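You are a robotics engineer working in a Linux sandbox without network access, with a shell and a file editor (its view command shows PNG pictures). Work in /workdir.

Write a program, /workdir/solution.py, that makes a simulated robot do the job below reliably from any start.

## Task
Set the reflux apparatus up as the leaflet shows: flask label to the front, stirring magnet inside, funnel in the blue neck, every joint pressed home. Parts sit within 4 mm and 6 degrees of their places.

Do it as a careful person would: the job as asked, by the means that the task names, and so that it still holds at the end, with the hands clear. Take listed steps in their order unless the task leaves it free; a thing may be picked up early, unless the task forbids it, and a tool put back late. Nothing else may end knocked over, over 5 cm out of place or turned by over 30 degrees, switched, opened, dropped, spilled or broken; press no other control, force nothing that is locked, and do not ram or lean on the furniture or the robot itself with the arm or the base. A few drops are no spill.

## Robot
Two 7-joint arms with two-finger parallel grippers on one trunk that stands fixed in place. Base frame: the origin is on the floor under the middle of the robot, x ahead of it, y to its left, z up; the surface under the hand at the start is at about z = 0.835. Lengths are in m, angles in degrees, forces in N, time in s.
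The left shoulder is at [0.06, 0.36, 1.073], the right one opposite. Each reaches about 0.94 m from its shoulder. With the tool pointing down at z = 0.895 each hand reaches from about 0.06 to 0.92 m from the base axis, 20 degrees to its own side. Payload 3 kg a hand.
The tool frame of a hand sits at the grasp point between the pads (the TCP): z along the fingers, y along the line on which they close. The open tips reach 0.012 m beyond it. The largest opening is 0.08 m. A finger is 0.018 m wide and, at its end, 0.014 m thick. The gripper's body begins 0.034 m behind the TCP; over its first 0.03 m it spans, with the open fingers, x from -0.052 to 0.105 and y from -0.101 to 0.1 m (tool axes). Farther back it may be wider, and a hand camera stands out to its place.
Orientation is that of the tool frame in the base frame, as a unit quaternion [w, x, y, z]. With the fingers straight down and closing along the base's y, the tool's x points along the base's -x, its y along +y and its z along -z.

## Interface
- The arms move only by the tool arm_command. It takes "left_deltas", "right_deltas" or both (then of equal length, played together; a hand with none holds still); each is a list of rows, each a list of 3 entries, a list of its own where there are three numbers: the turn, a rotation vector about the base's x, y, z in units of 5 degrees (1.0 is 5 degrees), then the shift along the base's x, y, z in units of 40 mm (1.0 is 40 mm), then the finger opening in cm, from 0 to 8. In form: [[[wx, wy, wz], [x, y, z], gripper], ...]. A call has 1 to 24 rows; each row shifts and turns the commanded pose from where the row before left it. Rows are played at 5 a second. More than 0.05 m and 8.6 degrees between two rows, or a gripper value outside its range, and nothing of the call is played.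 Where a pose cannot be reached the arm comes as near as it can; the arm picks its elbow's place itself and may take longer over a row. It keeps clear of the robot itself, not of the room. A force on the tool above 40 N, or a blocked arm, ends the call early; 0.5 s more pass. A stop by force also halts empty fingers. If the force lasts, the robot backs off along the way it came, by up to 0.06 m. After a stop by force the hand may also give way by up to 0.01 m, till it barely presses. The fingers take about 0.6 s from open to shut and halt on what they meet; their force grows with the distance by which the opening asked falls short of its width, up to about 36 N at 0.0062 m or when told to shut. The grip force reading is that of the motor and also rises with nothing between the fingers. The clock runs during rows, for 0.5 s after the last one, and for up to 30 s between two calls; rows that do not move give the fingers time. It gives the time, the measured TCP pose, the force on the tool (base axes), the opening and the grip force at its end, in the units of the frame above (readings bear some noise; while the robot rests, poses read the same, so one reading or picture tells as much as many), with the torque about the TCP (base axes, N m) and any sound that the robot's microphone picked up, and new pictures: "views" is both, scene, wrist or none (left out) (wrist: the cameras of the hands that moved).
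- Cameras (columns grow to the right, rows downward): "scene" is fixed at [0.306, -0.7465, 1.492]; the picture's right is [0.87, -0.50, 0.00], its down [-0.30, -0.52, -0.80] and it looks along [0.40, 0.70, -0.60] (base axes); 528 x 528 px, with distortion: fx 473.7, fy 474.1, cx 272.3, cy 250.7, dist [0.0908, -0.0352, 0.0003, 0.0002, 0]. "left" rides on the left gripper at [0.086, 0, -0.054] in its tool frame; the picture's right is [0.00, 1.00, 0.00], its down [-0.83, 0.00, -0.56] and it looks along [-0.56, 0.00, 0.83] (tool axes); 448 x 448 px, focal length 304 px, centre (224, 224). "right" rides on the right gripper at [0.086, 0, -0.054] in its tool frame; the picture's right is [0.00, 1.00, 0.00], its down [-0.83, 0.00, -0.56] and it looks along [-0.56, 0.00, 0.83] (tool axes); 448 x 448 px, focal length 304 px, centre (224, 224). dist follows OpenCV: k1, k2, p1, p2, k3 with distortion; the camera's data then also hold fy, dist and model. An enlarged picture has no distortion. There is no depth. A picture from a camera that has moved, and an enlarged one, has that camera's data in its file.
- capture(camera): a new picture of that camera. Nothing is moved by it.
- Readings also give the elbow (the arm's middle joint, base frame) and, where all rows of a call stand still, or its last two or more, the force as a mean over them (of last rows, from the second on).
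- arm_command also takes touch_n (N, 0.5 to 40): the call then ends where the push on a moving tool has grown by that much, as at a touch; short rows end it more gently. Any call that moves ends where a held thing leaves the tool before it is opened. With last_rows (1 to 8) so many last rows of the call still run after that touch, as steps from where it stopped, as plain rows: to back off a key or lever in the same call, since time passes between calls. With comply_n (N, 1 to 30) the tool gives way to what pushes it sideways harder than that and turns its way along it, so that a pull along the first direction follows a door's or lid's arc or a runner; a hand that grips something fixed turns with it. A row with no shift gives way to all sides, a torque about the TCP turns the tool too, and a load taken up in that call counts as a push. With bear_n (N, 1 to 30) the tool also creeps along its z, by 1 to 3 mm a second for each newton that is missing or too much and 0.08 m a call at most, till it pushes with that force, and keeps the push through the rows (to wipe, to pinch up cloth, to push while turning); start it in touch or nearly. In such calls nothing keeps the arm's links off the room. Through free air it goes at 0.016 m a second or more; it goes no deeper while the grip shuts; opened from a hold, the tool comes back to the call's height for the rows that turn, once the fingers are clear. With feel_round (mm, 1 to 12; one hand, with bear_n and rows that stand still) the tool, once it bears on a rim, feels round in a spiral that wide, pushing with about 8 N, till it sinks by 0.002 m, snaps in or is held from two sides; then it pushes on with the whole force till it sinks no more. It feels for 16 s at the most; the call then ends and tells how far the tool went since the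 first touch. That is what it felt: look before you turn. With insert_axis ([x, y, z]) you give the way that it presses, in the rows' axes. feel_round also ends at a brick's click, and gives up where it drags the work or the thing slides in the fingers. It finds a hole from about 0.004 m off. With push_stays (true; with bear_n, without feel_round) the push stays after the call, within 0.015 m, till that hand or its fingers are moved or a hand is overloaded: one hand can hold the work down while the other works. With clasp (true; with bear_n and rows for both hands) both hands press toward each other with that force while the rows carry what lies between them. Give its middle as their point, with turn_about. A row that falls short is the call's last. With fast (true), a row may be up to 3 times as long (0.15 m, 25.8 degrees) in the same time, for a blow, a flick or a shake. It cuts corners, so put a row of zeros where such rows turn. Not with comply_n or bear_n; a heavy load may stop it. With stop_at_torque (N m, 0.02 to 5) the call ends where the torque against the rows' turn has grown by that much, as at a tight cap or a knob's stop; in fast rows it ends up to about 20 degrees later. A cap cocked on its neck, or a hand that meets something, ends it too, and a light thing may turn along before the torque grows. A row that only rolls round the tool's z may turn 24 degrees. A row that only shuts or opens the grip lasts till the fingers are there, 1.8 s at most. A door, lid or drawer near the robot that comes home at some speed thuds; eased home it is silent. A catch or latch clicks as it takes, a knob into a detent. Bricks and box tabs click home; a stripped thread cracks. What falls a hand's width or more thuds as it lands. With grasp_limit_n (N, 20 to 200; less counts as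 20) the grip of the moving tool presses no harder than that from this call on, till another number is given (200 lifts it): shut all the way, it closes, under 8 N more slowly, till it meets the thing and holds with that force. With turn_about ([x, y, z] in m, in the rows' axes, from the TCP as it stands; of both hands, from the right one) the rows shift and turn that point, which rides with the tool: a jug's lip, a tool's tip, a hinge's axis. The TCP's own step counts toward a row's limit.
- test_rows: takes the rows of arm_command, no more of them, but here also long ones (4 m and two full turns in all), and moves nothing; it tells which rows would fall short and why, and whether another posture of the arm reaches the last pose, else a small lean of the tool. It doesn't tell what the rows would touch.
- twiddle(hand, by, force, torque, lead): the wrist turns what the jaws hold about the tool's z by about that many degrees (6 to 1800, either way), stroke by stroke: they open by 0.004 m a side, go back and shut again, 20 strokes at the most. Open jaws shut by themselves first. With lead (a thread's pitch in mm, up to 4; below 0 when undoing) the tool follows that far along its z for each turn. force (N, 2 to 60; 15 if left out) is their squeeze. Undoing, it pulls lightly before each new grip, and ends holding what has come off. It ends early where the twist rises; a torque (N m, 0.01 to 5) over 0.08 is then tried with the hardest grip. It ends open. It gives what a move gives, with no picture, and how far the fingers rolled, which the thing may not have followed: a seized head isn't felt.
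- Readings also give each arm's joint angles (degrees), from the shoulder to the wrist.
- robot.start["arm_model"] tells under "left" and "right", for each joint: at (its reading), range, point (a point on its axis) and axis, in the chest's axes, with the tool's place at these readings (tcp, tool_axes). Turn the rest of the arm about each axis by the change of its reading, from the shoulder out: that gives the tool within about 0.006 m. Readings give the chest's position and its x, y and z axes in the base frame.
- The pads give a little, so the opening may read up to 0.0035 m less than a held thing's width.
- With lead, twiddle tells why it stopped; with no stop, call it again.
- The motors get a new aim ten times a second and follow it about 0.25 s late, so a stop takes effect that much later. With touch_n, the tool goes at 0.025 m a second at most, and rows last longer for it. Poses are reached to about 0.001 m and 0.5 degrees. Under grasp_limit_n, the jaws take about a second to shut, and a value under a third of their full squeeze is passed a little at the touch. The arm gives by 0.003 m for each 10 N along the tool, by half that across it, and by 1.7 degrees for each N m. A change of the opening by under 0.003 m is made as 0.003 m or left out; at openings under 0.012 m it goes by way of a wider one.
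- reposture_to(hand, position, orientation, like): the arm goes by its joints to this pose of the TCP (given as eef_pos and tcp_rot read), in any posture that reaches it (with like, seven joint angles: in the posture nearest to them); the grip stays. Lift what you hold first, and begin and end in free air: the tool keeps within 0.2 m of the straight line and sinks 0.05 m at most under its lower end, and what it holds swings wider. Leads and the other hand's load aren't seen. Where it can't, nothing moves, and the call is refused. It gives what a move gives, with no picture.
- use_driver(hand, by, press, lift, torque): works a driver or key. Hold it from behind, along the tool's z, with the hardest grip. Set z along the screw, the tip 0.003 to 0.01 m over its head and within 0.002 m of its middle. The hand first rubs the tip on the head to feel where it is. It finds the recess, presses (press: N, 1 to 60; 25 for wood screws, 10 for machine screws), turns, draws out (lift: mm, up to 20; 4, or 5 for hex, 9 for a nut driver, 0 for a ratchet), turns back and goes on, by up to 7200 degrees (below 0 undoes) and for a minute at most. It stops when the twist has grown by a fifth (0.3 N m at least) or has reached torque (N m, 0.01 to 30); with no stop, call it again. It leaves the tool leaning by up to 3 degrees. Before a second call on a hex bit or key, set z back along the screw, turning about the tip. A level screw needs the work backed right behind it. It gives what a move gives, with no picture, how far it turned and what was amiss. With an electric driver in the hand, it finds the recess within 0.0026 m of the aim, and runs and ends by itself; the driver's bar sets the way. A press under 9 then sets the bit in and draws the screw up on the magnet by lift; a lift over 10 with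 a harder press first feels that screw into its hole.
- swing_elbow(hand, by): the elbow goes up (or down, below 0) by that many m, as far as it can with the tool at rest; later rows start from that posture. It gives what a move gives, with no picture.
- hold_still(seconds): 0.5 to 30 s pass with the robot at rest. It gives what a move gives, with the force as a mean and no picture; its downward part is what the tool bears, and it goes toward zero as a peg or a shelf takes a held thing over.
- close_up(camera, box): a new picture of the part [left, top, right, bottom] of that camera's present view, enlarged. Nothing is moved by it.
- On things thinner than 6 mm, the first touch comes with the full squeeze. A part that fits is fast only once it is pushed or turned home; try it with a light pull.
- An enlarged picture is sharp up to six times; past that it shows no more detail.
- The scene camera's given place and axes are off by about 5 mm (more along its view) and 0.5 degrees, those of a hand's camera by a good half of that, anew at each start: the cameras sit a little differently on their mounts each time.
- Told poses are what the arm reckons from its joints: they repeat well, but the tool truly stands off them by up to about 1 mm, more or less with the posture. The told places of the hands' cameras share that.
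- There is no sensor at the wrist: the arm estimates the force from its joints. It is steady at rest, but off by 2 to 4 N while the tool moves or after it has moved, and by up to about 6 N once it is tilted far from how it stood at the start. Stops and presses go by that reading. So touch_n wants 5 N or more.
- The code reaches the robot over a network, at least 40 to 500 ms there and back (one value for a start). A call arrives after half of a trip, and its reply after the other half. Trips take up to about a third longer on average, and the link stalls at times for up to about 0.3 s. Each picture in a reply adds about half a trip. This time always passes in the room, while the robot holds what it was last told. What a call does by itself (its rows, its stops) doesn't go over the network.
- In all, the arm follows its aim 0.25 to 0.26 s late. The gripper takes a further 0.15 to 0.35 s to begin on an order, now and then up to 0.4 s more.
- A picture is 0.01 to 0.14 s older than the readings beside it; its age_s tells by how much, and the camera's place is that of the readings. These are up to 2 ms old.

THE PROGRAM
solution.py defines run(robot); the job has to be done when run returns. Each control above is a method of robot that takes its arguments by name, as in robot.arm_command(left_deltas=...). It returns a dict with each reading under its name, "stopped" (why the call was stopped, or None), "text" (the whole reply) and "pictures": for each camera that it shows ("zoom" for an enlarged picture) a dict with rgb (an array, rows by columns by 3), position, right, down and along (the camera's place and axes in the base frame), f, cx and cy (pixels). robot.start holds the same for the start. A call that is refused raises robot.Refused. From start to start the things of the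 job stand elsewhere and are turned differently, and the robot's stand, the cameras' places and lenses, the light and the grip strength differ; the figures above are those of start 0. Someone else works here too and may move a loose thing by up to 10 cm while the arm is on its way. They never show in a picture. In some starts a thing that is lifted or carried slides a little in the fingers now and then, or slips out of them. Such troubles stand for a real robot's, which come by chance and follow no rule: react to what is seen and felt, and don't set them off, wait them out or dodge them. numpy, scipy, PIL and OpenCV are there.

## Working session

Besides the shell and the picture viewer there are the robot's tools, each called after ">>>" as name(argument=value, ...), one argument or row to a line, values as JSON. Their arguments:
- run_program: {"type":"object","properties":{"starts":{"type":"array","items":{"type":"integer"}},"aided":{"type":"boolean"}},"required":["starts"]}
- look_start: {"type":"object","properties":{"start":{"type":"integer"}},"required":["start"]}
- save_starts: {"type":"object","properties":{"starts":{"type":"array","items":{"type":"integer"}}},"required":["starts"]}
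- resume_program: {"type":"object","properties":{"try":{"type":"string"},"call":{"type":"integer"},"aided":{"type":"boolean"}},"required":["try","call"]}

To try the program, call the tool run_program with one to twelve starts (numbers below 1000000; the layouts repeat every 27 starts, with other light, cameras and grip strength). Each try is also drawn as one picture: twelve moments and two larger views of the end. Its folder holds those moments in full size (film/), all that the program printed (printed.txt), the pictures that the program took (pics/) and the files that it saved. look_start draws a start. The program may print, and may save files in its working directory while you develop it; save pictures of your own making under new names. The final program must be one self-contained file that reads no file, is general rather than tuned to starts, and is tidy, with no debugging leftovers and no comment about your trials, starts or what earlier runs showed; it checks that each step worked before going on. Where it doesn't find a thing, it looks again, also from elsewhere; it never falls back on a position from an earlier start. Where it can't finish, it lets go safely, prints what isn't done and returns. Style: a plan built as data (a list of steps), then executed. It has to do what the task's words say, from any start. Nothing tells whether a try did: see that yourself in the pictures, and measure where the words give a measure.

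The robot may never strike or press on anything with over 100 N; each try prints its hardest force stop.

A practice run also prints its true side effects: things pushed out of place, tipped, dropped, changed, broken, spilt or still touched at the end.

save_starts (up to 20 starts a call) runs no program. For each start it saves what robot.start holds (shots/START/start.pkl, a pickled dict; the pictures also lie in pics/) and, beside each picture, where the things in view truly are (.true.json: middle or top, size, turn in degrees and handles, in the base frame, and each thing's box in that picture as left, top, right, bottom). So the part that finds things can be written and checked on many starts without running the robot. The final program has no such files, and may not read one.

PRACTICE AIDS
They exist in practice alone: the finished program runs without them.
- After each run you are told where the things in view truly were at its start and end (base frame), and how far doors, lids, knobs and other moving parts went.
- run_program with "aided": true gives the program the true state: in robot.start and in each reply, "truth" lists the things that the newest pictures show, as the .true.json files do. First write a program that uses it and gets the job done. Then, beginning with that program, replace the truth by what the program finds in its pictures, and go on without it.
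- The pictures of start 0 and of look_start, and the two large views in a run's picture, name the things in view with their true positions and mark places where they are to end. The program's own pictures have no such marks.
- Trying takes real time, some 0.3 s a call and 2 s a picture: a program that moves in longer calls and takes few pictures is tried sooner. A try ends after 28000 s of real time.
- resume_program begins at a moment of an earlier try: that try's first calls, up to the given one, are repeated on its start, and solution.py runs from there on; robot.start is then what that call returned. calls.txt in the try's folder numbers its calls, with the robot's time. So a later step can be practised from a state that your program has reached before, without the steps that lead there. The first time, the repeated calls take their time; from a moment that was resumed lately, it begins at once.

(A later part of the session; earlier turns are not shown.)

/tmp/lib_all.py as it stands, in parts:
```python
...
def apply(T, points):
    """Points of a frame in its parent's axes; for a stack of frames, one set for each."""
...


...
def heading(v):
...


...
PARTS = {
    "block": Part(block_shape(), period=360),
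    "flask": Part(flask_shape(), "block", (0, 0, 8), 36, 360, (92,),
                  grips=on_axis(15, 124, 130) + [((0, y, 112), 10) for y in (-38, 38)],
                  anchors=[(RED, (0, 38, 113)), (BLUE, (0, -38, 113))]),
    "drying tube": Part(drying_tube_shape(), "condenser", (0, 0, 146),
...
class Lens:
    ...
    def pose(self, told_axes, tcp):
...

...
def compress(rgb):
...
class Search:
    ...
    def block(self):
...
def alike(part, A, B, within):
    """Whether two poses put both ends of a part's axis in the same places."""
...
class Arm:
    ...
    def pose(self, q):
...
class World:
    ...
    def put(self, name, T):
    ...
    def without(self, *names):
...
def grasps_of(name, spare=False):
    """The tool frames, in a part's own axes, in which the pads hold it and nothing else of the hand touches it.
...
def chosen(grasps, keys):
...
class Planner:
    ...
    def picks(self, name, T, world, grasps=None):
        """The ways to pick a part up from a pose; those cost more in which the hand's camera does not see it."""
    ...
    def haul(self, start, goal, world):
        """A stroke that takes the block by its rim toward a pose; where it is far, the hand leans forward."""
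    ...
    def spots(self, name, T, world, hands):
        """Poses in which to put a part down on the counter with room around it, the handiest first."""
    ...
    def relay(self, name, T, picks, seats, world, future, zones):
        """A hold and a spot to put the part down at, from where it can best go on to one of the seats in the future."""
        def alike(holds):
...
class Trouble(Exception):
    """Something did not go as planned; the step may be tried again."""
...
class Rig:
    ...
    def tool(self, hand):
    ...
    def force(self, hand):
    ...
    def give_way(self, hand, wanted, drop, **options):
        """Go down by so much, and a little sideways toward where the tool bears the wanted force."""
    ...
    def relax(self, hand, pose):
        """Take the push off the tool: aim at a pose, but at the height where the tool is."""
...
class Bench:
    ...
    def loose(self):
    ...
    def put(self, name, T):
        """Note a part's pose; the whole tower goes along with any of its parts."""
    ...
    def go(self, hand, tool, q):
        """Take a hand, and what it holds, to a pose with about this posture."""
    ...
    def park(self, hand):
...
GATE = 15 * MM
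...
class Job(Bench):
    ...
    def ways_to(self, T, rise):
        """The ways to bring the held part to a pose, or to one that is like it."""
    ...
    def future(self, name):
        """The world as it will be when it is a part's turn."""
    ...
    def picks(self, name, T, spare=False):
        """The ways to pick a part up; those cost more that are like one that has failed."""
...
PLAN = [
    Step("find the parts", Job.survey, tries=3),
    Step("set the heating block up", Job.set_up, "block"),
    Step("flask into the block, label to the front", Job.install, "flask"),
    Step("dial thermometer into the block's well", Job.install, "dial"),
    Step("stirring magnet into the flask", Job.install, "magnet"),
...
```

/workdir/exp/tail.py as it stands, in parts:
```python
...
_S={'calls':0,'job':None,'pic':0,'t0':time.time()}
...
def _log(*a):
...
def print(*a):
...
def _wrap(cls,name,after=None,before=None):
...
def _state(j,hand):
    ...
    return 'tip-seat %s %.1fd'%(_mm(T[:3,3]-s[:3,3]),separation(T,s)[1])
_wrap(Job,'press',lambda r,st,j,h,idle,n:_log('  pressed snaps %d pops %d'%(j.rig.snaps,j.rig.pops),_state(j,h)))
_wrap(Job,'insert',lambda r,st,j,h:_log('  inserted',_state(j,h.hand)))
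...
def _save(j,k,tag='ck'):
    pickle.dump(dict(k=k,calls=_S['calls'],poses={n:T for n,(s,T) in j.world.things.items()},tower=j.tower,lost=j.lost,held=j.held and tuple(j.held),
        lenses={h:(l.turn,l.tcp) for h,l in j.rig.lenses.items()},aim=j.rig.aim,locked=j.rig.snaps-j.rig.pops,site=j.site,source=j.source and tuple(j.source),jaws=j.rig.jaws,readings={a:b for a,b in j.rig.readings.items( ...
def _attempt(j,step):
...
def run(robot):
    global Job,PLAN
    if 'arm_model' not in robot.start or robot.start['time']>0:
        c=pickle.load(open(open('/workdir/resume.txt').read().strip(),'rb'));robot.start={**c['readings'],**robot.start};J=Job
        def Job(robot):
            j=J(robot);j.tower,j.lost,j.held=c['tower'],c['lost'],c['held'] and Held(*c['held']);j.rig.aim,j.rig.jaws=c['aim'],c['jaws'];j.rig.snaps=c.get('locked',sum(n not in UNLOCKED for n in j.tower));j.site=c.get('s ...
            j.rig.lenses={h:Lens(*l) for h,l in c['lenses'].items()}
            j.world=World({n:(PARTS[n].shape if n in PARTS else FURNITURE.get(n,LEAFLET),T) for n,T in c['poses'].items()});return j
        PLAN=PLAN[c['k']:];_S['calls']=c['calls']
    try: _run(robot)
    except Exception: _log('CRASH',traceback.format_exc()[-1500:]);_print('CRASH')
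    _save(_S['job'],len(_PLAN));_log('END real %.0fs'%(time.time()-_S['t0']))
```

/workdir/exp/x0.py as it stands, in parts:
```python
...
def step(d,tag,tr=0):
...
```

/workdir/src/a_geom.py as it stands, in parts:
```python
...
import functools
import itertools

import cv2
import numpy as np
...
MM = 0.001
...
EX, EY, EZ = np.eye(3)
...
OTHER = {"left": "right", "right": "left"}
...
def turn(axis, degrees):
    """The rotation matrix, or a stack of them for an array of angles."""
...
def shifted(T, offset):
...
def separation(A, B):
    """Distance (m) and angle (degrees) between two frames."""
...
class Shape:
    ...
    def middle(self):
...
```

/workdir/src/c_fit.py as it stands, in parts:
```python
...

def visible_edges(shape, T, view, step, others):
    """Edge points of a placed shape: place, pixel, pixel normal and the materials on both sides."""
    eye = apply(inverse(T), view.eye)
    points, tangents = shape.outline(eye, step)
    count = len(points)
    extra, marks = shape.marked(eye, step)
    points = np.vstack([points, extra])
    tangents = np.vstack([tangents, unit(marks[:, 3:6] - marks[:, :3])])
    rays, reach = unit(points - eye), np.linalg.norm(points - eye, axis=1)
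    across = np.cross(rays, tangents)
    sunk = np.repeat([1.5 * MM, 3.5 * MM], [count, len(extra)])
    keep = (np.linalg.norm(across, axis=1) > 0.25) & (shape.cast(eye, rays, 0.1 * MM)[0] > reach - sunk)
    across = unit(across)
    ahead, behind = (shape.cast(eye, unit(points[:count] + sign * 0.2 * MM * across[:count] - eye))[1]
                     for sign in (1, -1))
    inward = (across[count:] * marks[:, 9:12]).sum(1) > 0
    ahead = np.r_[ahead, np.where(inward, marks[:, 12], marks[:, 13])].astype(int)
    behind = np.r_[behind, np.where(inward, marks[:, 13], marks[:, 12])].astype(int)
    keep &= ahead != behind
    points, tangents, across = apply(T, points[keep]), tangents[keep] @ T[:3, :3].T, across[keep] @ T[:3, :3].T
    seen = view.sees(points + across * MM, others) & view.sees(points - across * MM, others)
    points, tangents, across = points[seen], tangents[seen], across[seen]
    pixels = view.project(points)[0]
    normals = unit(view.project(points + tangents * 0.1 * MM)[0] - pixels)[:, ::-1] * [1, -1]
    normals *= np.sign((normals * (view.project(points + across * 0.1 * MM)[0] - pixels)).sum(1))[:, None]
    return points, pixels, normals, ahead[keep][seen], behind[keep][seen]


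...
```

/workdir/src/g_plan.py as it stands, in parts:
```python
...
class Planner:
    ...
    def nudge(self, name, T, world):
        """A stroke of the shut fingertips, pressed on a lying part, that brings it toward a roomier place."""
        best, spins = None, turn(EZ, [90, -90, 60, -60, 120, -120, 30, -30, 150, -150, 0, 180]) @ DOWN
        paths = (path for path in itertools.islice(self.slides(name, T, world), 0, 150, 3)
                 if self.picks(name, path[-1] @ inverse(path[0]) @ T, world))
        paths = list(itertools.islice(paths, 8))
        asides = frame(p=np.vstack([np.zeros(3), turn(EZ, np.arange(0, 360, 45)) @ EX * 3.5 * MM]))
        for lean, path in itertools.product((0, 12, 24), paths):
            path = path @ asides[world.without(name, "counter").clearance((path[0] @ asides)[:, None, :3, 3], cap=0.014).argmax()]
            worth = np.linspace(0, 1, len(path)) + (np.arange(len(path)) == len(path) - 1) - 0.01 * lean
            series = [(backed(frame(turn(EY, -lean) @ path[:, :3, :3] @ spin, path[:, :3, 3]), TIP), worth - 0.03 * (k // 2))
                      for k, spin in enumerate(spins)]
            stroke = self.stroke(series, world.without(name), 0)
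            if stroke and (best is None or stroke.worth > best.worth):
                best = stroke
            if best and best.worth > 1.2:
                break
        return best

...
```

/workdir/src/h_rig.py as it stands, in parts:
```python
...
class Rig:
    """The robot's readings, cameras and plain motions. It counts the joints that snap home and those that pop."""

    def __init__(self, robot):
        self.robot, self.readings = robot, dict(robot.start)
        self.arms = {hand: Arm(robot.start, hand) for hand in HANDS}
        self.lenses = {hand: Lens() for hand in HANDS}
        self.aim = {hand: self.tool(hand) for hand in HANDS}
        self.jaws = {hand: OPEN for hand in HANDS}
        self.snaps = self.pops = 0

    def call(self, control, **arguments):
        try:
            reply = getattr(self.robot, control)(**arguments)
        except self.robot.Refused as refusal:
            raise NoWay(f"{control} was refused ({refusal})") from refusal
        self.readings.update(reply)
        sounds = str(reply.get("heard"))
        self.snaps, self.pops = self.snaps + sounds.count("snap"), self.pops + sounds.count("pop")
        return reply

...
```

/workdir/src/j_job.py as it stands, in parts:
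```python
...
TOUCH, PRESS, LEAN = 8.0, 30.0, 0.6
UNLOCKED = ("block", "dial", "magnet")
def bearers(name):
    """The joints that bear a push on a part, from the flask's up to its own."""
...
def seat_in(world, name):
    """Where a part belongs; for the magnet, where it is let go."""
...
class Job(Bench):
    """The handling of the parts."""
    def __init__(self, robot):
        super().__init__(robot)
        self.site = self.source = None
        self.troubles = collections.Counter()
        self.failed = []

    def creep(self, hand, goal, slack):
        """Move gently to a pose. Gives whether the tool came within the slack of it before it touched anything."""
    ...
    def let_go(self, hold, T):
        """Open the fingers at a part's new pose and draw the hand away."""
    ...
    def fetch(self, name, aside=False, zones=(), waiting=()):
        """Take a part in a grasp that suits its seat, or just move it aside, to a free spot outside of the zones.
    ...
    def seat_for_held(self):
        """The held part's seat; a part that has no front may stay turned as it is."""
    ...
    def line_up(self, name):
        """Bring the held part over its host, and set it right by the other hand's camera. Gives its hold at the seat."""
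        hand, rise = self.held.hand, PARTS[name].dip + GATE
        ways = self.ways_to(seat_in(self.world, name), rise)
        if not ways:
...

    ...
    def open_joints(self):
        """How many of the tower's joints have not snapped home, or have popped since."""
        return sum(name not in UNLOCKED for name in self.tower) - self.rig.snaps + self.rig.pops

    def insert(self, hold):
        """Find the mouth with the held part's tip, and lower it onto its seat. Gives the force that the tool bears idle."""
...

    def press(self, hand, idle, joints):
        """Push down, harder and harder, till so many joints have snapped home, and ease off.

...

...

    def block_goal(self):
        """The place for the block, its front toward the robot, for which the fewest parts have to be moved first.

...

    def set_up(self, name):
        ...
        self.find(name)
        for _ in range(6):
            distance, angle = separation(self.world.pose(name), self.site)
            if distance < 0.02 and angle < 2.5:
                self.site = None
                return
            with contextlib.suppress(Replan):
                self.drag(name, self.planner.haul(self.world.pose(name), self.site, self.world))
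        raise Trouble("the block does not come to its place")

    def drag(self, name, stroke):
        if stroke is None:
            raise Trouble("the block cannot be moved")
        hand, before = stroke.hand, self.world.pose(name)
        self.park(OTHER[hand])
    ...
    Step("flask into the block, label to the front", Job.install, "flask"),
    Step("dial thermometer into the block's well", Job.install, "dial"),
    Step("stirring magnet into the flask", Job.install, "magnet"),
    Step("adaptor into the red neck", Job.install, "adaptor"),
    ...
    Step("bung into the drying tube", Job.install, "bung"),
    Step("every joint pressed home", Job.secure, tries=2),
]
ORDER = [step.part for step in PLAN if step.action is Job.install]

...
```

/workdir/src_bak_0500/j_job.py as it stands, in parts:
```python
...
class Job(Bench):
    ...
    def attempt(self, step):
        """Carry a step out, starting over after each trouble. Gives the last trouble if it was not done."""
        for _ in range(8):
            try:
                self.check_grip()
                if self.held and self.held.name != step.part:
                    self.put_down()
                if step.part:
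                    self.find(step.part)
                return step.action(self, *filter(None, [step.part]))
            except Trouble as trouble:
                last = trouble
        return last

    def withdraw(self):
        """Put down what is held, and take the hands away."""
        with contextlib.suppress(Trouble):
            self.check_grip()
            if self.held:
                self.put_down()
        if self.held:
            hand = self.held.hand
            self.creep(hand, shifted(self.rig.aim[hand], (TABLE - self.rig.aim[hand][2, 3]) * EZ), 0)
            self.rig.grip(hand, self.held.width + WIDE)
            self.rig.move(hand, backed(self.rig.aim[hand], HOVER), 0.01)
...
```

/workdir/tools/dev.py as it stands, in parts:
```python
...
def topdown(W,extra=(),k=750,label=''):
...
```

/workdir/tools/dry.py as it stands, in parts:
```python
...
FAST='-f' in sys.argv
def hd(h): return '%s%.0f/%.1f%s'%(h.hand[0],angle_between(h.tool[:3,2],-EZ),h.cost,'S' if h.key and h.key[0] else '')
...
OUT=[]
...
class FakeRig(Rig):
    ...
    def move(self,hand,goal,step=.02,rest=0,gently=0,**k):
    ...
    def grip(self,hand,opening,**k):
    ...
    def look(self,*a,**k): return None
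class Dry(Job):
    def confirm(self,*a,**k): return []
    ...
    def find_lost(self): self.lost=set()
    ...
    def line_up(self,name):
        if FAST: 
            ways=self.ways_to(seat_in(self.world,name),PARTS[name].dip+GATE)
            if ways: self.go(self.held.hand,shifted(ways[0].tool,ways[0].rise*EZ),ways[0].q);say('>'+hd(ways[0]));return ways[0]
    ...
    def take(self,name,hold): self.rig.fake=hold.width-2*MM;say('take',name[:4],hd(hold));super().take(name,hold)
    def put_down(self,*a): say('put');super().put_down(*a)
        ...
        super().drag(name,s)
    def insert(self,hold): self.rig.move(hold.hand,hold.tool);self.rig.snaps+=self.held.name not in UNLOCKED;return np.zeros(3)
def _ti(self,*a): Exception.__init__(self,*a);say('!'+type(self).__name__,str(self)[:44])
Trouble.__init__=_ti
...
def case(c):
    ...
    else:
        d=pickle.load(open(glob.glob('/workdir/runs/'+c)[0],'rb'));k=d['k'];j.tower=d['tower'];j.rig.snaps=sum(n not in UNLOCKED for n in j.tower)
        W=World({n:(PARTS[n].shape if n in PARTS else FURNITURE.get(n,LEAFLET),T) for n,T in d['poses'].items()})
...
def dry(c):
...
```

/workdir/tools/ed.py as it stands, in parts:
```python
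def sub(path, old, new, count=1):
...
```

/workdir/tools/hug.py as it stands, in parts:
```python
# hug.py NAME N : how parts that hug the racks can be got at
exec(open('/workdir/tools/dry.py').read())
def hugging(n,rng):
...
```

View /tmp/m.png

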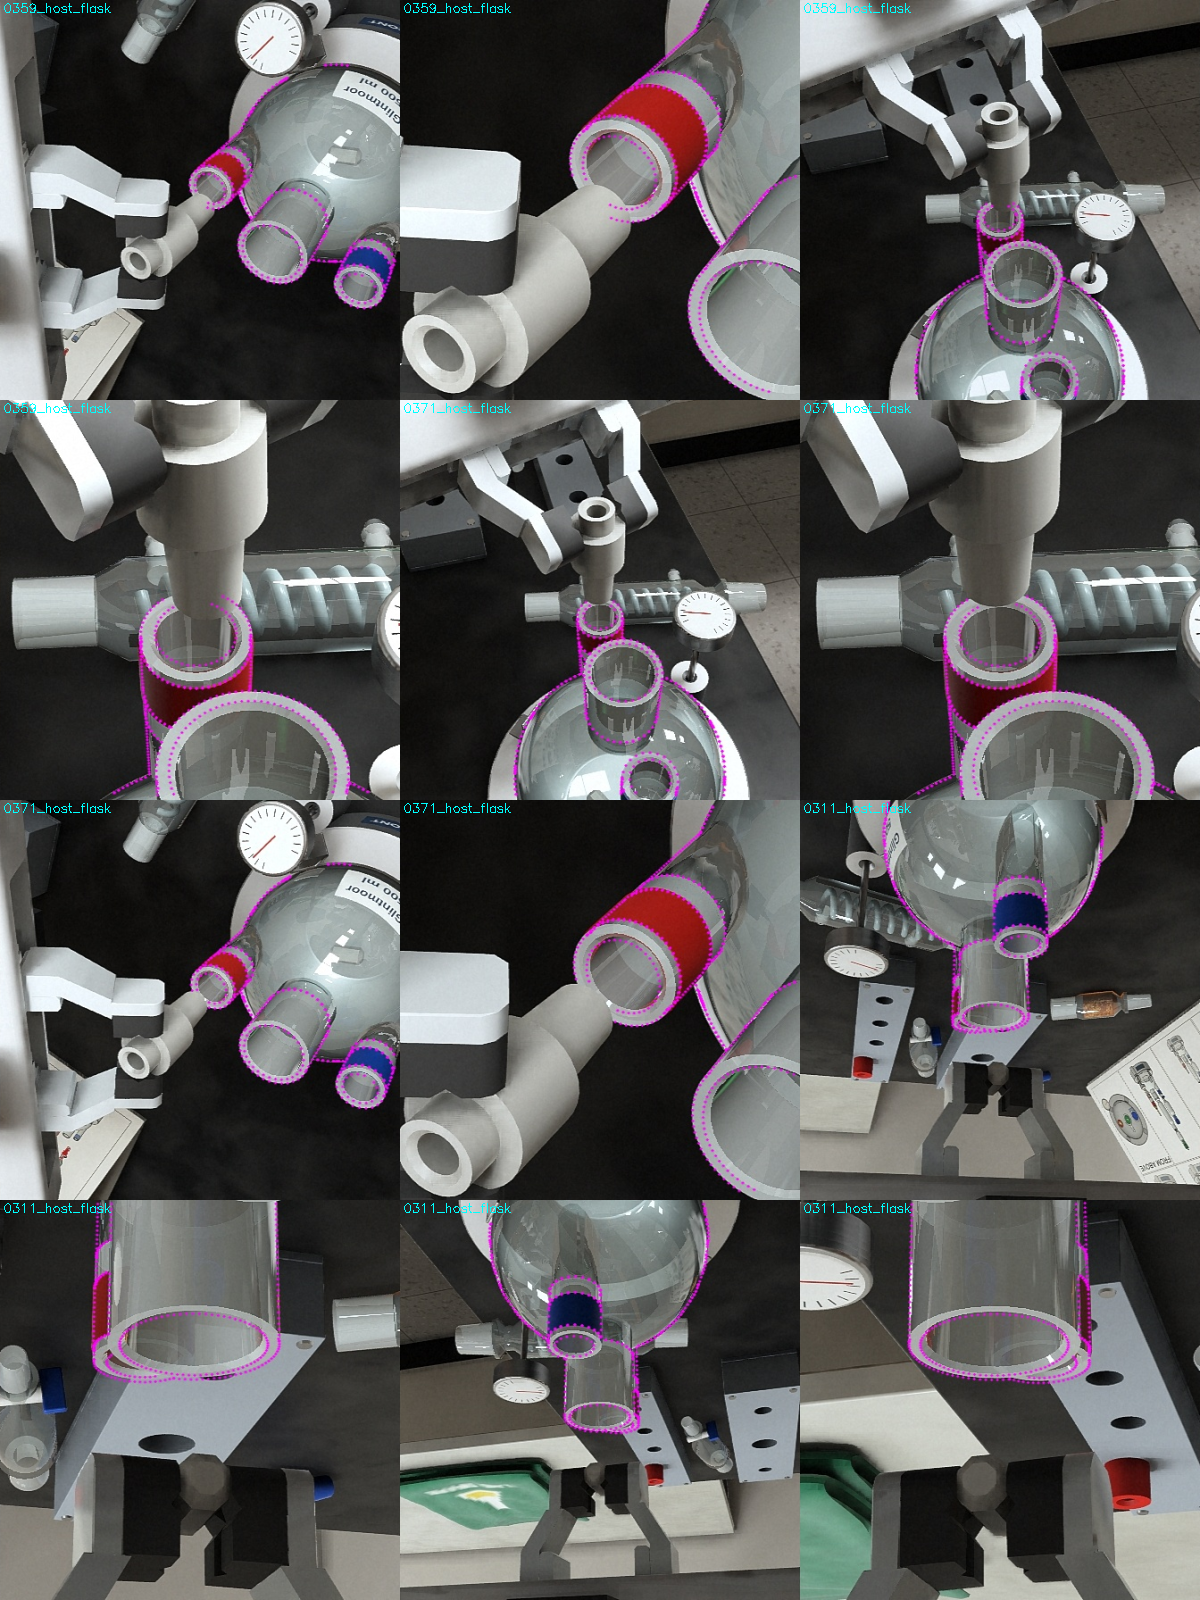

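```bash
cd /workdir; cat tools/ed.py; head -24 src/a_geom.py; cat > /tmp/e.py <<'E'
exec(open('tools/ed.py').read())
sub('h_rig','''It counts the joints that snap home and those that pop."""''','''clicks: 1 for each joint heard to snap home, -1 for each pop."""''')
sub('h_rig','''        self.snaps = self.pops = 0
''','''        self.clicks = []
''')
sub('h_rig','''        sounds = str(reply.get("heard"))
        self.snaps, self.pops = self.snaps + sounds.count("snap"), self.pops + sounds.count("pop")
''','''        self.clicks += [1 if sound == "snap" else -1 for sound in re.findall("snap|pop", str(reply.get("heard")))]
''')
sub('a_geom','import itertools\n','import itertools\nimport re\n')
sub('j_job','''        self.failed = []

''','''        self.failed, self.doubtful = [], []

''')
sub('j_job','''for name in self.tower) - self.rig.snaps + self.rig.pops''','''for name in self.tower) - sum(self.rig.clicks)''')
s=open('src/j_job.py').read()
a,b=s.index('    def press(self, hand, idle, joints):'),s.index('    def block_goal(self):')
s=s[:a]+'''    def press(self, hand, idle, since, gain=1):
        """Push down, harder and harder, till so many more joints are locked than before a given click, and ease off.

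        Over a side neck the push leans toward the flask's foot. It ends early where a pop follows a snap.
        """
        rig = self.rig
        start, top = rig.aim[hand], rig.tool(hand)[2, 3]
        foot = seat_in(self.world, "flask")[:3, 3] - start[:3, 3]
        aside = np.hypot(*foot[:2]) > 0.02
        for _ in range(26):
            push, slid, heard = rig.force(hand)[2] - idle[2], top - rig.tool(hand)[2, 3], rig.clicks[since:]
            if sum(heard) >= gain or (1 in heard and heard[-1] < 0) or push > PRESS - 4 * aside or slid > 0.01:
                break
            lean = aside * LEAN * (push + 4) * foot / foot[2]
            if rig.give_way(hand, idle + lean, (2 if push < 9 else 1.3) * MM)["stopped"]:
                break
        rig.relax(hand, start)

    def install(self, name):
        """Fetch a part and press it home in its host."""
        hold = self.line_up(name)
        hand, gate, since = hold.hand, self.rig.aim[hold.hand], len(self.rig.clicks)
        gain = 1 + (name == "condenser" and self.open_joints() > 0)
        self.press(hand, self.insert(hold), since, gain)
        if 1 not in self.rig.clicks[since:] and self.retries[name] < 2:
            self.retries[name] += 1
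            self.rig.move(hand, gate, 0.01)
            raise Trouble(f"the {name} does not snap home")
        self.let_go(hold, self.seat_for_held())
        self.tower.append(name)
        if sum(self.rig.clicks[since:]) < 1:
            self.doubt(name)
        with contextlib.suppress(Trouble):
            self.secure()

    def stand_in(self, name):
        """Fetch a part, lower it into its well and see that it stays there."""
        hold = self.line_up(name)
        self.insert(hold)
        self.let_go(hold, self.seat_for_held())
        self.confirm(hold.hand, name)
        if not alike(PARTS[name], self.world.pose(name), seat_in(self.world, name), 0.01):
            raise Trouble(f"the {name} does not stand in its well")
        self.tower.append(name)

    def drop_in(self, name):
        """Fetch a part and let it fall into the flask. If it is not seen to arrive there, it must be nowhere else."""
        hold = self.line_up(name)
        self.insert(hold)
        bottom = shifted(self.seat_for_held(), -0.14 * EZ)
        before = self.rig.look(hold.hand, bottom[:3, 3], 0.03)
        self.rig.grip(hold.hand, hold.opening)
        arrived = changed_share(before, self.rig.look(hold.hand, bottom[:3, 3], 0.03)) > 0.01
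        self.let_go(hold, bottom)
        if not arrived:
            self.lost.add(name)
            self.find_lost()
            if name in self.world.things and separation(self.world.pose(name), bottom)[0] > 0.045:
                raise Trouble(f"the {name} has missed the flask")
            self.world.put(name, bottom)
        self.tower.append(name)

    def doubt(self, name):
        """Note that a joint that bore the work on a part may be open; the flask's gives most easily."""
        self.doubtful = list(dict.fromkeys(["flask", *self.doubtful, *bearers(name)]))

    def secure(self):
        """While a joint is open, press the doubtful ones again in turn. One that stays silent is locked.

        Where the fingers cannot get at the flask, it is pressed by way of the condenser, once that is in.
        """
        for _ in range(14):
            if self.open_joints() <= 0:
                self.doubtful = []
                return
            if not self.doubtful:
                break
            names, since = self.doubtful[:1], len(self.rig.clicks)
            if not self.press_again(names[0]) and names == ["flask"]:
                if "condenser" not in self.tower:
                    return
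                names.append("condenser")
                self.press_again("condenser")
            heard = self.rig.clicks[since:]
            self.doubtful = [name for name in self.doubtful if name not in names] + names * bool(heard)
            if -1 in heard:
                self.doubt(names[-1])
        raise Trouble("a joint has not been heard to snap home")

    def secure_all(self):
        self.doubtful += [name for name in self.tower if name not in (*UNLOCKED, *self.doubtful)]
        self.secure()

    def press_again(self, name):
        """Take hold of a part of the tower and press it down. Gives whether the fingers could get at it."""
        holds = self.planner.holds(name, self.world.pose(name), grasps_of(name), self.world, 0.01)
        for hold in [hold for hold in holds if np.hypot(*hold.grasp[:2, 3]) < 0.02][:12:4]:
            hand, since = hold.hand, len(self.rig.clicks)
            try:
                self.park(OTHER[hand])
                self.rig.grip(hand, hold.opening)
                self.go(hand, shifted(hold.tool, hold.away), hold.q)
            except NoWay:
                continue
            arrived = self.creep(hand, hold.tool, 2 * MM)
            if arrived:
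                idle = self.rig.force(hand)
                self.rig.grip(hand, 0, grasp_limit_n=200)
                self.press(hand, idle, since)
                self.rig.grip(hand, hold.opening)
            self.rig.move(hand, shifted(hold.tool, hold.away), 0.01)
            if arrived:
                return True
        return False

'''+s[b:]
open('src/j_job.py','w').write(s)
sub('j_job','self.troubles = collections.Counter()','self.retries = collections.Counter()')
sub('j_job','''        """Bring the held part over its host, and set it right by the other hand's camera. Gives its hold at the seat."""
''','''        """Bring a part over its host, and set it right by the other hand's camera. Gives its hold at the seat."""
        if not self.held:
            self.fetch(name)
''')
sub('j_job','''well", Job.install, "dial")''','''well", Job.stand_in, "dial")''')
sub('j_job','''flask", Job.install, "magnet")''','''flask", Job.drop_in, "magnet")''')
sub('j_job','''Job.secure, tries=2)''','''Job.secure_all, tries=3)''')
sub('j_job','''if step.action is Job.install]''','''if step.part not in (None, "block")]''')
sub('j_job','''        for _ in range(6):
            distance, angle = separation(self.world.pose(name), self.site)
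            if distance < 0.02 and angle < 2.5:
                self.site = None
                return
            with contextlib.suppress(Replan):
                self.drag(name, self.planner.haul(self.world.pose(name), self.site, self.world))
        raise Trouble("the block does not come to its place")

    def drag(self, name, stroke):
        if stroke is None:
            raise Trouble("the block cannot be moved")
''','''        for _ in range(8):
            distance, angle = separation(self.world.pose(name), self.site)
            if distance < 0.02 and angle < 2.5:
                self.site = None
                return
            stroke = self.planner.haul(self.world.pose(name), self.site, self.world)
            with contextlib.suppress(Replan):
                if stroke:
                    self.drag(name, stroke)
                else:
                    self.fetch(self.hindrance(name), True, zones)
        raise Trouble("the block does not come to its place")

    def hindrance(self, name):
        """The part that keeps the hands from dragging the block."""
        for other in sorted(self.loose(), key=lambda other: np.linalg.norm(self.middle(other) - self.middle(name))):
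            if self.planner.haul(self.world.pose(name), self.site, self.world.without(other)):
                return other
        raise Trouble("the block cannot be moved")

    def drag(self, name, stroke):
''')
sub('g_plan','''            if stroke and (best is None or stroke.worth > best.worth):
                best = stroke
            if best and best.worth > 0.3:''','''            if stroke and stroke.worth > (best.worth if best else 0):
                best = stroke
            if best and best.worth > 0.3:''')
sub('c_fit','''def visible_edges(''','''def changed_share(before, after):
    """The share of a view's middle that looks different in a second view from the same place."""
    first, second = (cv2.GaussianBlur(compress(view.rgb).mean(2), (0, 0), 4) for view in (before, after))
    change, border = second - first, before.size // 8
    return np.mean(abs(change - np.median(change))[border:-border, border:-border] > 0.025)


def visible_edges(''')
sub('exp/tail.py',"""lambda r,st,j,h,idle,n:_log('  pressed snaps %d pops %d'%(j.rig.snaps,j.rig.pops),_state(j,h)))""","""lambda r,st,j,h,idle,n,*a:_log('  pressed',j.rig.clicks[n:],'locked',sum(j.rig.clicks),j.doubtful,_state(j,h)))
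_wrap(None,'changed_share',lambda r,st,a,b:(_log('  changed %.3f'%r),cv2.imwrite('ov/%04d_drop.jpg'%_S['calls'],np.hstack([a.rgb,b.rgb])[...,::-1])))""")
sub('exp/tail.py',"locked=j.rig.snaps-j.rig.pops,","locked=sum(j.rig.clicks),doubtful=j.doubtful,")
sub('exp/tail.py',"j.rig.snaps=c.get('locked',sum(n not in UNLOCKED for n in j.tower));","j.rig.clicks=[1]*c['locked'];j.doubtful=c.get('doubtful',[]);")
sub('exp/tail.py',"_log('END real %.0fs'%(time.time()-_S['t0']))","_log('END real %.0fs open %d rss %d'%(time.time()-_S['t0'],_S['job'].open_joints(),__import__('resource').getrusage(0).ru_maxrss/1024))")
sub('tools/dry.py',"self.rig.snaps+=self.held.name not in UNLOCKED;return np.zeros(3)","self.rig.clicks+=[1]*(self.held.name not in UNLOCKED);return np.zeros(3)")
sub('tools/dry.py',"j.rig.snaps=sum(n not in UNLOCKED for n in j.tower)","j.rig.clicks=[1]*sum(n not in UNLOCKED for n in j.tower)")
sub('tools/dry.py',"def _ti(","changed_share=lambda a,b:1\ndef _ti(")
E
python3 /tmp/e.py; cat tools/det.py | head -30
```

```text
def sub(path, old, new, count=1):
    path='/workdir/'+(path if '.' in path else 'src/'+path+'.py'); s=open(path).read()
    assert s.count(old)>=1, ('missing',path,old[:60])
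    assert count==0 or s.count(old)==count, ('count',s.count(old),old[:60])
    open(path,'w').write(s.replace(old,new))
def between(path, start, end, new):
    path='/workdir/'+(path if '.' in path else 'src/'+path+'.py'); s=open(path).read()
    i=s.index(start); j=s.index(end,i+1) if end else len(s)
    open(path,'w').write(s[:i]+new+s[j:])
import collections
import contextlib
import copy
import functools
import itertools

import cv2
import numpy as np
from scipy import ndimage
from scipy.optimize import least_squares
from scipy.spatial import cKDTree
from scipy.spatial.transform import Rotation

# ---------------------------------------------------------------- frames

MM = 0.001
TABLE = 0.835
EX, EY, EZ = np.eye(3)
DOWN = np.diag([-1.0, 1.0, -1.0])
HANDS = ("left", "right")
OTHER = {"left": "right", "right": "left"}
SIDE = {"left": 1.0, "right": -1.0}


exec(open('/workdir/tools/dev.py').read())
TN={'block':'heating block','flask':'three-neck flask','condenser':'coil condenser','funnel':'dropping funnel','drying tube':'drying tube','thermometer':'stem thermometer','bung':'vented bung','stopper':'funnel stopper','sleeve':'rubber sleeve','adaptor':'thermometer adaptor','dial':'dial thermometer','magnet':'stirring magnet'}
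def sviews(s):
    D=load(s);V=[]
    for v in D:
        if v['tag']=='survey':
            w=calview(s,v); w.screens=[(hand_shape(80,False),w.pose@inverse(MOUNT))]; V.append(w)
    return D,V
def gtworld(s,V=None):
    W=World();p=f'/tmp/room{s}.pkl'
    if not os.path.exists(p):
        V=V or sviews(s)[1];S=Search(V,W);r=S.racks().pose
        for n,sh in FURNITURE.items(): W.things[n]=(sh,r)
        pickle.dump((r,S.leaflet().pose),open(p,'wb'))
    r,l=pickle.load(open(p,'rb'))
    for n,sh in FURNITURE.items(): W.things[n]=(sh,r)
    W.things['leaflet']=(LEAFLET,l)
    return W,pickle.load(open(f'/workdir/tools/gt{s}.pkl','rb'))
def perr(n,P,G):
    part=PARTS[n];ends=np.array(part.shape.bounds)*EZ
    e=np.linalg.norm(apply(P,ends)-apply(G,ends),axis=1).max()*1e3
    if n=='magnet': e=min(e,np.linalg.norm(apply(P,ends[::-1])-apply(G,ends),axis=1).max()*1e3)
    r=abs(wrap(angle_about(G[:3,2],G[:3,0],P[:3,0]),part.period)) if part.period else 0
    return e,r
def detect(s,only=None):
    D,V=sviews(s);W,G=gtworld(s,V);t0=time.time();out='%d'%s
    S=Search(V,W)
    for n in PARTS:
        t1=time.time()
        if only and n not in only: W.put(n,G[n]);S.explain(n);continue
```

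```bash
cd /workdir; cat > /tmp/e.py <<'E'
exec(open('tools/ed.py').read())
sub('j_job','''        if sum(self.rig.clicks[since:]) < 1:
            self.doubt(name)
        with''','''        with''')
sub('j_job','''        if 1 not in self.rig.clicks[since:] and''','''        if sum(self.rig.clicks[since:]) < 1:
            self.doubt(name)
        if 1 not in self.rig.clicks[since:] and''')
E
python3 /tmp/e.py; export OMP_NUM_THREADS=1; (timeout 550 python3 -W ignore tools/dry.py -f 034_start4/ck_78.pkl dry/g7_4.pkl > /tmp/d1.txt 2>&1 &) ; timeout 550 python3 -W ignore tools/dry.py -f 034_start8/ck_284.pkl r2 > /tmp/d2.txt 2>&1; sleep 5; cat /tmp/d1.txt /tmp/d2.txt
```

```text
034_start8/ck_284.pkl FAIL at adaptor 0s | Traceback (most recent call last):
  File "/workdir/tools/dry.py", line 91, in dry
    try: tr=j.attempt(step._replace(tries=min(step.tries,3)))
            ~~~~~~~~~^^^^^^^^^^^^^^^^^^^^^^^^^^^^^^^^^^^^^^^^
  File "/tmp/lib_all.py", line 2795, in attempt
    return step.action(self, *filter(None, [step.part]))
           ~~~~~~~~~~~^^^^^^^^^^^^^^^^^^^^^^^^^^^^^^^^^^
  File "/tmp/lib_all.py", line 2614, in install
    hold = self.line_up(name)
  File "/workdir/tools/dry.py", line 35, in line_up
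    ways=self.ways_to(seat_in(self.world,name),PARTS[name].dip+GATE)
  File "/tmp/lib_all.py", line 2413, in ways_to
    hand, name, grasp, width = self.held
    ^^^^^^^^^^^^^^^^^^^^^^^^
TypeError: cannot unpack non-iterable NoneType object

r2 FAIL at flask 163s | nudge funn 2.0 10mm45d take funn r15/1.2 put !Hemmed the fingers cannot get at the stopper take flas l45/0.2 put nudge bung 1.9 30mm45d take bung l13/0.4 put dragl0 90mm82d | Traceback (most recent call last):
  File "/workdir/tools/dry.py", line 91, in dry
    try: tr=j.attempt(step._replace(tries=min(step.tries,3)))
            ~~~~~~~~~^^^^^^^^^^^^^^^^^^^^^^^^^^^^^^^^^^^^^^^^
  File "/tmp/lib_all.py", line 2795, in attempt
    return step.action(self, *filter(None, [step.part]))
           ~~~~~~~~~~~^^^^^^^^^^^^^^^^^^^^^^^^^^^^^^^^^^
  File "/tmp/lib_all.py", line 2614, in install
    hold = self.line_up(name)
  File "/workdir/tools/dry.py", line 35, in line_up
    ways=self.ways_to(seat_in(self.world,name),PARTS[name].dip+GATE)
  File "/tmp/lib_all.py", line 2413, in ways_to
    hand, name, grasp, width = self.held
    ^^^^^^^^^^^^^^^^^^^^^^^^
TypeError: cannot unpack non-iterable NoneType object
```

```bash
cd /workdir; pkill -f dry.py; python3 - <<'E'
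exec(open('tools/ed.py').read())
sub('tools/dry.py',"        if FAST: \n","        if not self.held: self.fetch(name)\n        if FAST: \n")
E
export OMP_NUM_THREADS=1; (timeout 570 python3 -W ignore tools/dry.py -f 034_start4/ck_78.pkl dry/g7_4.pkl > /tmp/d1.txt 2>&1 &) ; sleep 2; timeout 560 python3 -W ignore tools/dry.py -f 034_start8/ck_284.pkl r2 > /tmp/d2.txt 2>&1; sleep 5; cat /tmp/d1.txt /tmp/d2.txt
```

```text
034_start4/ck_78.pkl FAIL at block 373s | take flas l63/0.2 put take cond r6/0.4 put take ther r74/0.5 put dragl28 48mm1d dragl15 24mm0d take flas l63/0.2 put take flas l63/0.2 put take flas l63/0.2 put take flas l63/0.2 put take flas l63/0.2 put !Trouble the block does not come to its place take flas l63/0.2 put take flas l63/0.2 put take flas l63/0.2 put take flas l63/0.2 put take flas l63/0.2 put take flas l63/0.2 put take flas l63/0.2 put take flas l63/0.2 put !Trouble the block does not come to its place take flas l63/0.2 put take flas l63/0.2 put take flas l63/0.2 put take flas l63/0.2 put take flas l63/0.2 put take flas l63/0.2 put take flas l63/0.2 put take flas l63/0.2 put !Trouble the block does not come to its place
dry/g7_4.pkl OK 63s | magn r0/1.0>r0/0.0 | adap r0/0.4>r90/0.4 | slee r0/0.3>r0/0.1 | ther l14/0.0>l15/0.0 | funn r46/0.6>r45/0.0 | nudge stop 2.0 40mm15d take stop r2/0.2 >r75/0.1 | nudge cond 1.9 109mm30d take cond r6/0.3 put take cond r2/0.4 >r90/0.1 | dryi r0/0.4>r90/0.0 | bung r2/0.2>r75/0.2 |
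034_start8/ck_284.pkl FAIL at funnel 306s | nudge adap 0.0 10mm0d nudge adap -0.0 1mm15d nudge adap 2.0 100mm30d take adap r0/0.3 >r90/0.2 | slee r0/0.3>r0/0.1 | ther l16/0.0>l15/0.0 | take funn r20/0.5S put take funn r6/0.5S put take funn r6/0.5S put take funn r6/0.5S put take funn r6/0.5S put take funn r6/0.5S put take funn r6/0.5S put take funn r6/0.5S put take funn r6/0.5S put take funn r6/0.5S put !Trouble the funnel cannot be taken in a fitting gras take funn r6/0.5S put take funn r6/0.5S put take funn r6/0.5S put take funn r6/0.5S put take funn r6/0.5S put take funn r6/0.5S put take funn r6/0.5S put take funn r6/0.5S put take funn r6/0.5S put take funn r6/0.5S put !Trouble the funnel cannot be taken in a fitting gras take funn r6/0.5S put take funn r6/0.5S put take funn r6/0.5S put take funn r6/0.5S put take funn r6/0.5S put take funn r6/0.5S put take funn r6/0.5S put take funn r6/0.5S put take funn r6/0.5S put take funn r6/0.5S put !Trouble the funnel cannot be taken in a fitting gras
```

```bash
cd /workdir; grep -n "def topdown" -A22 tools/*.py | head -40; cat > /tmp/t.py <<'E'
exec(open('/workdir/tools/dry.py').read())
j,k=case('dry/034_start8_ck_284.pkl_8.pkl')
n='funnel';T=j.world.pose(n);print(PLAN[k].text,T.round(3))
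for m in j.world.things: print(m,j.world.pose(m)[:3,3].round(3),j.world.pose(m)[:3,2].round(2))
F=j.future(n);seats=j.planner.holds(n,seat_in(F,n),grasps_of(n),F,PARTS[n].dip+GATE)
print(len(seats),[hd(h) for h in seats[:8]])
p=j.picks(n,T);print(len(p),[hd(h) for h in p[:8]])
p=j.picks(n,T,True);print(len(p),[hd(h) for h in p[:8]])
E
OMP_NUM_THREADS=1 python3 -W ignore /tmp/t.py
```

```text
tools/dev.py:82:def topdown(W,extra=(),k=750,label=''):
tools/dev.py-83-    im=np.full((int(.62*k),int(1.05*k),3),40,np.uint8);room=W.pose('racks')[:3,3]
tools/dev.py-84-    for sh,T,c in [(*W.things[n],None) for n in W.things if n not in('counter','shelf')]+[(*e,(255,0,255)) for e in extra]:
tools/dev.py-85-        P=apply(T,sh.skin(0.004 if sh.extent<.2 else .012))-room;P=P[np.argsort(P[:,2])]
tools/dev.py-86-        for p in P:
tools/dev.py-87-            cv2.circle(im,(int((.82-p[1])*k),int((.5-p[0])*k)),1,c or (int(min(255,80+p[2]*1800)),int(max(0,220-p[2]*900)),120),-1)
tools/dev.py-88-    cv2.line(im,(0,int((.5-COUNTER_FRONT)*k)),(2000,int((.5-COUNTER_FRONT)*k)),(255,255,255));cv2.putText(im,label,(5,20),0,.7,(255,255,255),2)
tools/dev.py-89-    return im
funnel into the blue neck [[ 0.479  0.073 -0.875  0.848]
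 [-0.864 -0.139 -0.485 -0.102]
 [-0.157  0.988 -0.004  0.85 ]
 [ 0.     0.     0.     1.   ]]
counter [ 0.675 -0.291  0.836] [-0.  0.  1.]
racks [ 0.675 -0.291  0.836] [-0.  0.  1.]
balance [ 0.675 -0.291  0.836] [-0.  0.  1.]
shelf [ 0.675 -0.291  0.836] [-0.  0.  1.]
leaflet [ 1.04  -0.116  0.836] [-0. -0.  1.]
block [0.688 0.023 0.835] [0. 0. 1.]
bung [ 0.687 -0.158  0.842] [-0.21  0.95  0.23]
stopper [ 0.867 -0.049  0.841] [-0.64 -0.71  0.29]
condenser [ 0.616 -0.243  0.851] [ 0.08 -1.   -0.  ]
funnel [ 0.848 -0.102  0.85 ] [-0.87 -0.48 -0.  ]
drying tube [ 0.71  -0.462  0.848] [-1.    0.02  0.01]
flask [0.688 0.023 0.843] [0. 0. 1.]
dial [ 0.63  -0.029  0.839] [0. 0. 1.]
magnet [0.688 0.023 0.851] [0. 1. 0.]
adaptor [ 0.688 -0.015  0.944] [0. 0. 1.]
sleeve [ 0.688 -0.015  0.983] [0. 0. 1.]
thermometer [ 0.688 -0.015  0.874] [0. 0. 1.]
1190 ['l0/0.1', 'l0/0.1', 'l0/0.1', 'l0/0.1', 'l0/0.1', 'l0/0.1', 'l0/0.1', 'l0/0.1']
0 []
3 ['r20/0.5S', 'r21/0.5S', 'r22/0.7S']
```

```bash
cd /workdir; cat > /tmp/t.py <<'E'
exec(open('/workdir/tools/dry.py').read())
j,k=case('dry/034_start8_ck_284.pkl_8.pkl')
n='funnel';ims=[]
for i in range(3):
    T=j.world.pose(n);F=j.future(n);seats=j.planner.holds(n,seat_in(F,n),grasps_of(n),F,PARTS[n].dip+GATE)
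    p=j.picks(n,T);print('normal',len(p),[hd(h) for h in p[:4]],T[:3,3],T[:3,2],T[:3,0])
    if p: break
    p=j.picks(n,T,True);print(len(p),[(hd(h),h.key) for h in p[:4]])
    cost,hold,spot=j.planner.relay(n,T,p,seats,j.world,F,{})
    print(cost,hd(hold),spot[:3,3],spot[:3,2],spot[:3,0]);ims.append(topdown(j.world,[(PARTS[n].shape,spot)]))
    j.take(n,hold);print(len(j.ways_to(shifted(spot,1.5*MM*EZ),.05)));j.put_down(spot);print(OUT)
cv2.imwrite('/tmp/m.png',np.vstack(ims[:2]))
E
OMP_NUM_THREADS=1 python3 -W ignore /tmp/t.py
```

```text
normal 0 [] [ 0.848 -0.102  0.85 ] [-0.875 -0.485 -0.004] [ 0.479 -0.864 -0.157]
3 [('r20/0.5S', (True, 46, np.float64(97.5))), ('r21/0.5S', (True, 46, np.float64(105.0))), ('r22/0.7S', (True, 46, np.float64(90.0)))]
22.462309080026753 r20/0.5S [ 0.785 -0.135  0.851] [-0.866  0.5    0.   ] [-0.494 -0.855 -0.157]
1
['take funn r20/0.5S', 'put']
normal 0 [] [ 0.785 -0.135  0.851] [-0.866  0.5    0.   ] [-0.494 -0.855 -0.157]
12 [('r6/0.5S', (True, 51, np.float64(105.0))), ('r6/0.5S', (True, 48, np.float64(105.0))), ('r6/0.5S', (True, 52, np.float64(105.0))), ('r6/0.5S', (True, 49, np.float64(105.0)))]
22.271245023543056 r6/0.5S [ 0.785 -0.135  0.851] [-0.866  0.5    0.   ] [-0.494 -0.855 -0.157]
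1
['take funn r20/0.5S', 'put', 'take funn r6/0.5S', 'put']
normal 0 [] [ 0.785 -0.135  0.851] [-0.866  0.5   -0.   ] [-0.494 -0.855 -0.157]
12 [('r6/0.5S', (True, 51, np.float64(105.0))), ('r6/0.5S', (True, 48, np.float64(105.0))), ('r6/0.5S', (True, 52, np.float64(105.0))), ('r6/0.5S', (True, 49, np.float64(105.0)))]
22.3193754186181 r6/0.5S [ 0.785 -0.135  0.851] [-0.866  0.5    0.   ] [-0.494 -0.855 -0.157]
1
['take funn r20/0.5S', 'put', 'take funn r6/0.5S', 'put', 'take funn r6/0.5S', 'put']
```

```bash
cd /workdir; cat > /tmp/t.py <<'E'
exec(open('/workdir/tools/dry.py').read())
j,k=case('dry/034_start8_ck_284.pkl_8.pkl')
n='funnel';P=j.planner
T=j.world.pose(n);F=j.future(n);seats=j.planner.holds(n,seat_in(F,n),grasps_of(n),F,PARTS[n].dip+GATE)
p=j.picks(n,T,True)
def alike(holds): return chosen(grasps_of(n, holds[0].key[0]), {hold.key for hold in holds})
S=P.spots(n,T,j.world,{'right'});print(len(S))
for pose,c in S:
    H=P.holds(n,shifted(pose,1.5*MM*EZ),alike(p),j.world,.05,['right'])
    print('%.2f'%c,apply(pose,PARTS[n].shape.middle).round(2),'%4.0f'%heading(pose[:3,2]),len(H),len(P.picks(n,pose,F)),len(P.picks(n,pose,F,alike(seats))))
cv2.imwrite('/tmp/m.png',topdown(j.world))
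E
OMP_NUM_THREADS=1 python3 -W ignore /tmp/t.py
```

```text
48
1.34 [ 0.73 -0.1   0.85]  -30 0 21 0
1.40 [ 0.75 -0.1   0.85]   60 2 0 0
1.45 [ 0.72 -0.1   0.85]  150 2 0 0
1.49 [0.73 0.17 0.85]  -30 0 0 0
1.50 [0.72 0.17 0.85]  180 0 8 8
1.50 [0.94 0.23 0.85] -120 0 0 0
1.50 [0.94 0.29 0.85]  -90 0 0 0
1.50 [0.84 0.17 0.85]  150 0 10 0
1.50 [0.9  0.17 0.85]   30 0 0 0
1.50 [0.97 0.23 0.85]  -60 0 0 0
1.50 [0.99 0.23 0.85]  180 0 5 4
1.50 [0.85 0.14 0.85]  -60 0 2 0
1.50 [0.84 0.14 0.85]  180 0 24 0
1.50 [0.99 0.26 0.85]   30 0 0 0
1.50 [0.97 0.32 0.85] -120 0 0 0
1.50 [ 0.96 -0.4   0.85]  180 0 9 3
1.51 [0.99 0.2  0.85]  120 0 0 0
1.51 [1.   0.29 0.85]  -30 0 0 0
1.51 [0.9  0.2  0.85]   60 0 0 0
1.51 [0.94 0.2  0.85] -150 0 10 4
1.51 [0.82 0.17 0.85]  -30 0 18 0
1.51 [0.99 0.35 0.85]    0 0 0 0
1.51 [0.88 0.14 0.85] -120 0 0 0
1.51 [0.99 0.2  0.85]  150 0 2 1
1.51 [0.87 0.11 0.85]   90 0 4 1
1.51 [0.99 0.26 0.85]    0 0 0 0
1.51 [0.75 0.17 0.85]    0 0 16 0
1.51 [0.84 0.14 0.85]   60 0 10 0
1.52 [0.88 0.14 0.85]  -90 0 0 0
1.52 [0.99 0.23 0.85]   60 0 0 0
1.52 [0.84 0.17 0.85]    0 0 2 0
1.52 [0.96 0.32 0.85]   90 0 0 0
1.52 [1.   0.23 0.85]  -90 0 0 0
1.52 [0.81 0.17 0.85]   30 0 10 0
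1.52 [0.84 0.08 0.85]  120 0 12 6
1.53 [0.85 0.17 0.85] -150 0 25 0
1.53 [0.97 0.32 0.85]  -60 0 0 0
1.54 [0.96 0.23 0.85]   90 0 0 0
1.54 [1.   0.26 0.85] -150 0 0 0
1.54 [0.99 0.35 0.85]   30 0 0 0
1.54 [0.96 0.32 0.85]  120 0 0 0
1.55 [0.72 0.17 0.85]  150 0 30 4
1.56 [1.   0.35 0.85] -150 0 1 1
1.58 [ 0.76 -0.07  0.85] -120 0 8 1
1.62 [ 0.88 -0.22  0.85]  -90 0 0 0
1.64 [ 0.87 -0.31  0.85]   90 0 2 0
1.72 [0.78 0.14 0.85]  120 0 30 1
1.74 [0.76 0.17 0.85]  -60 0 6 0
```

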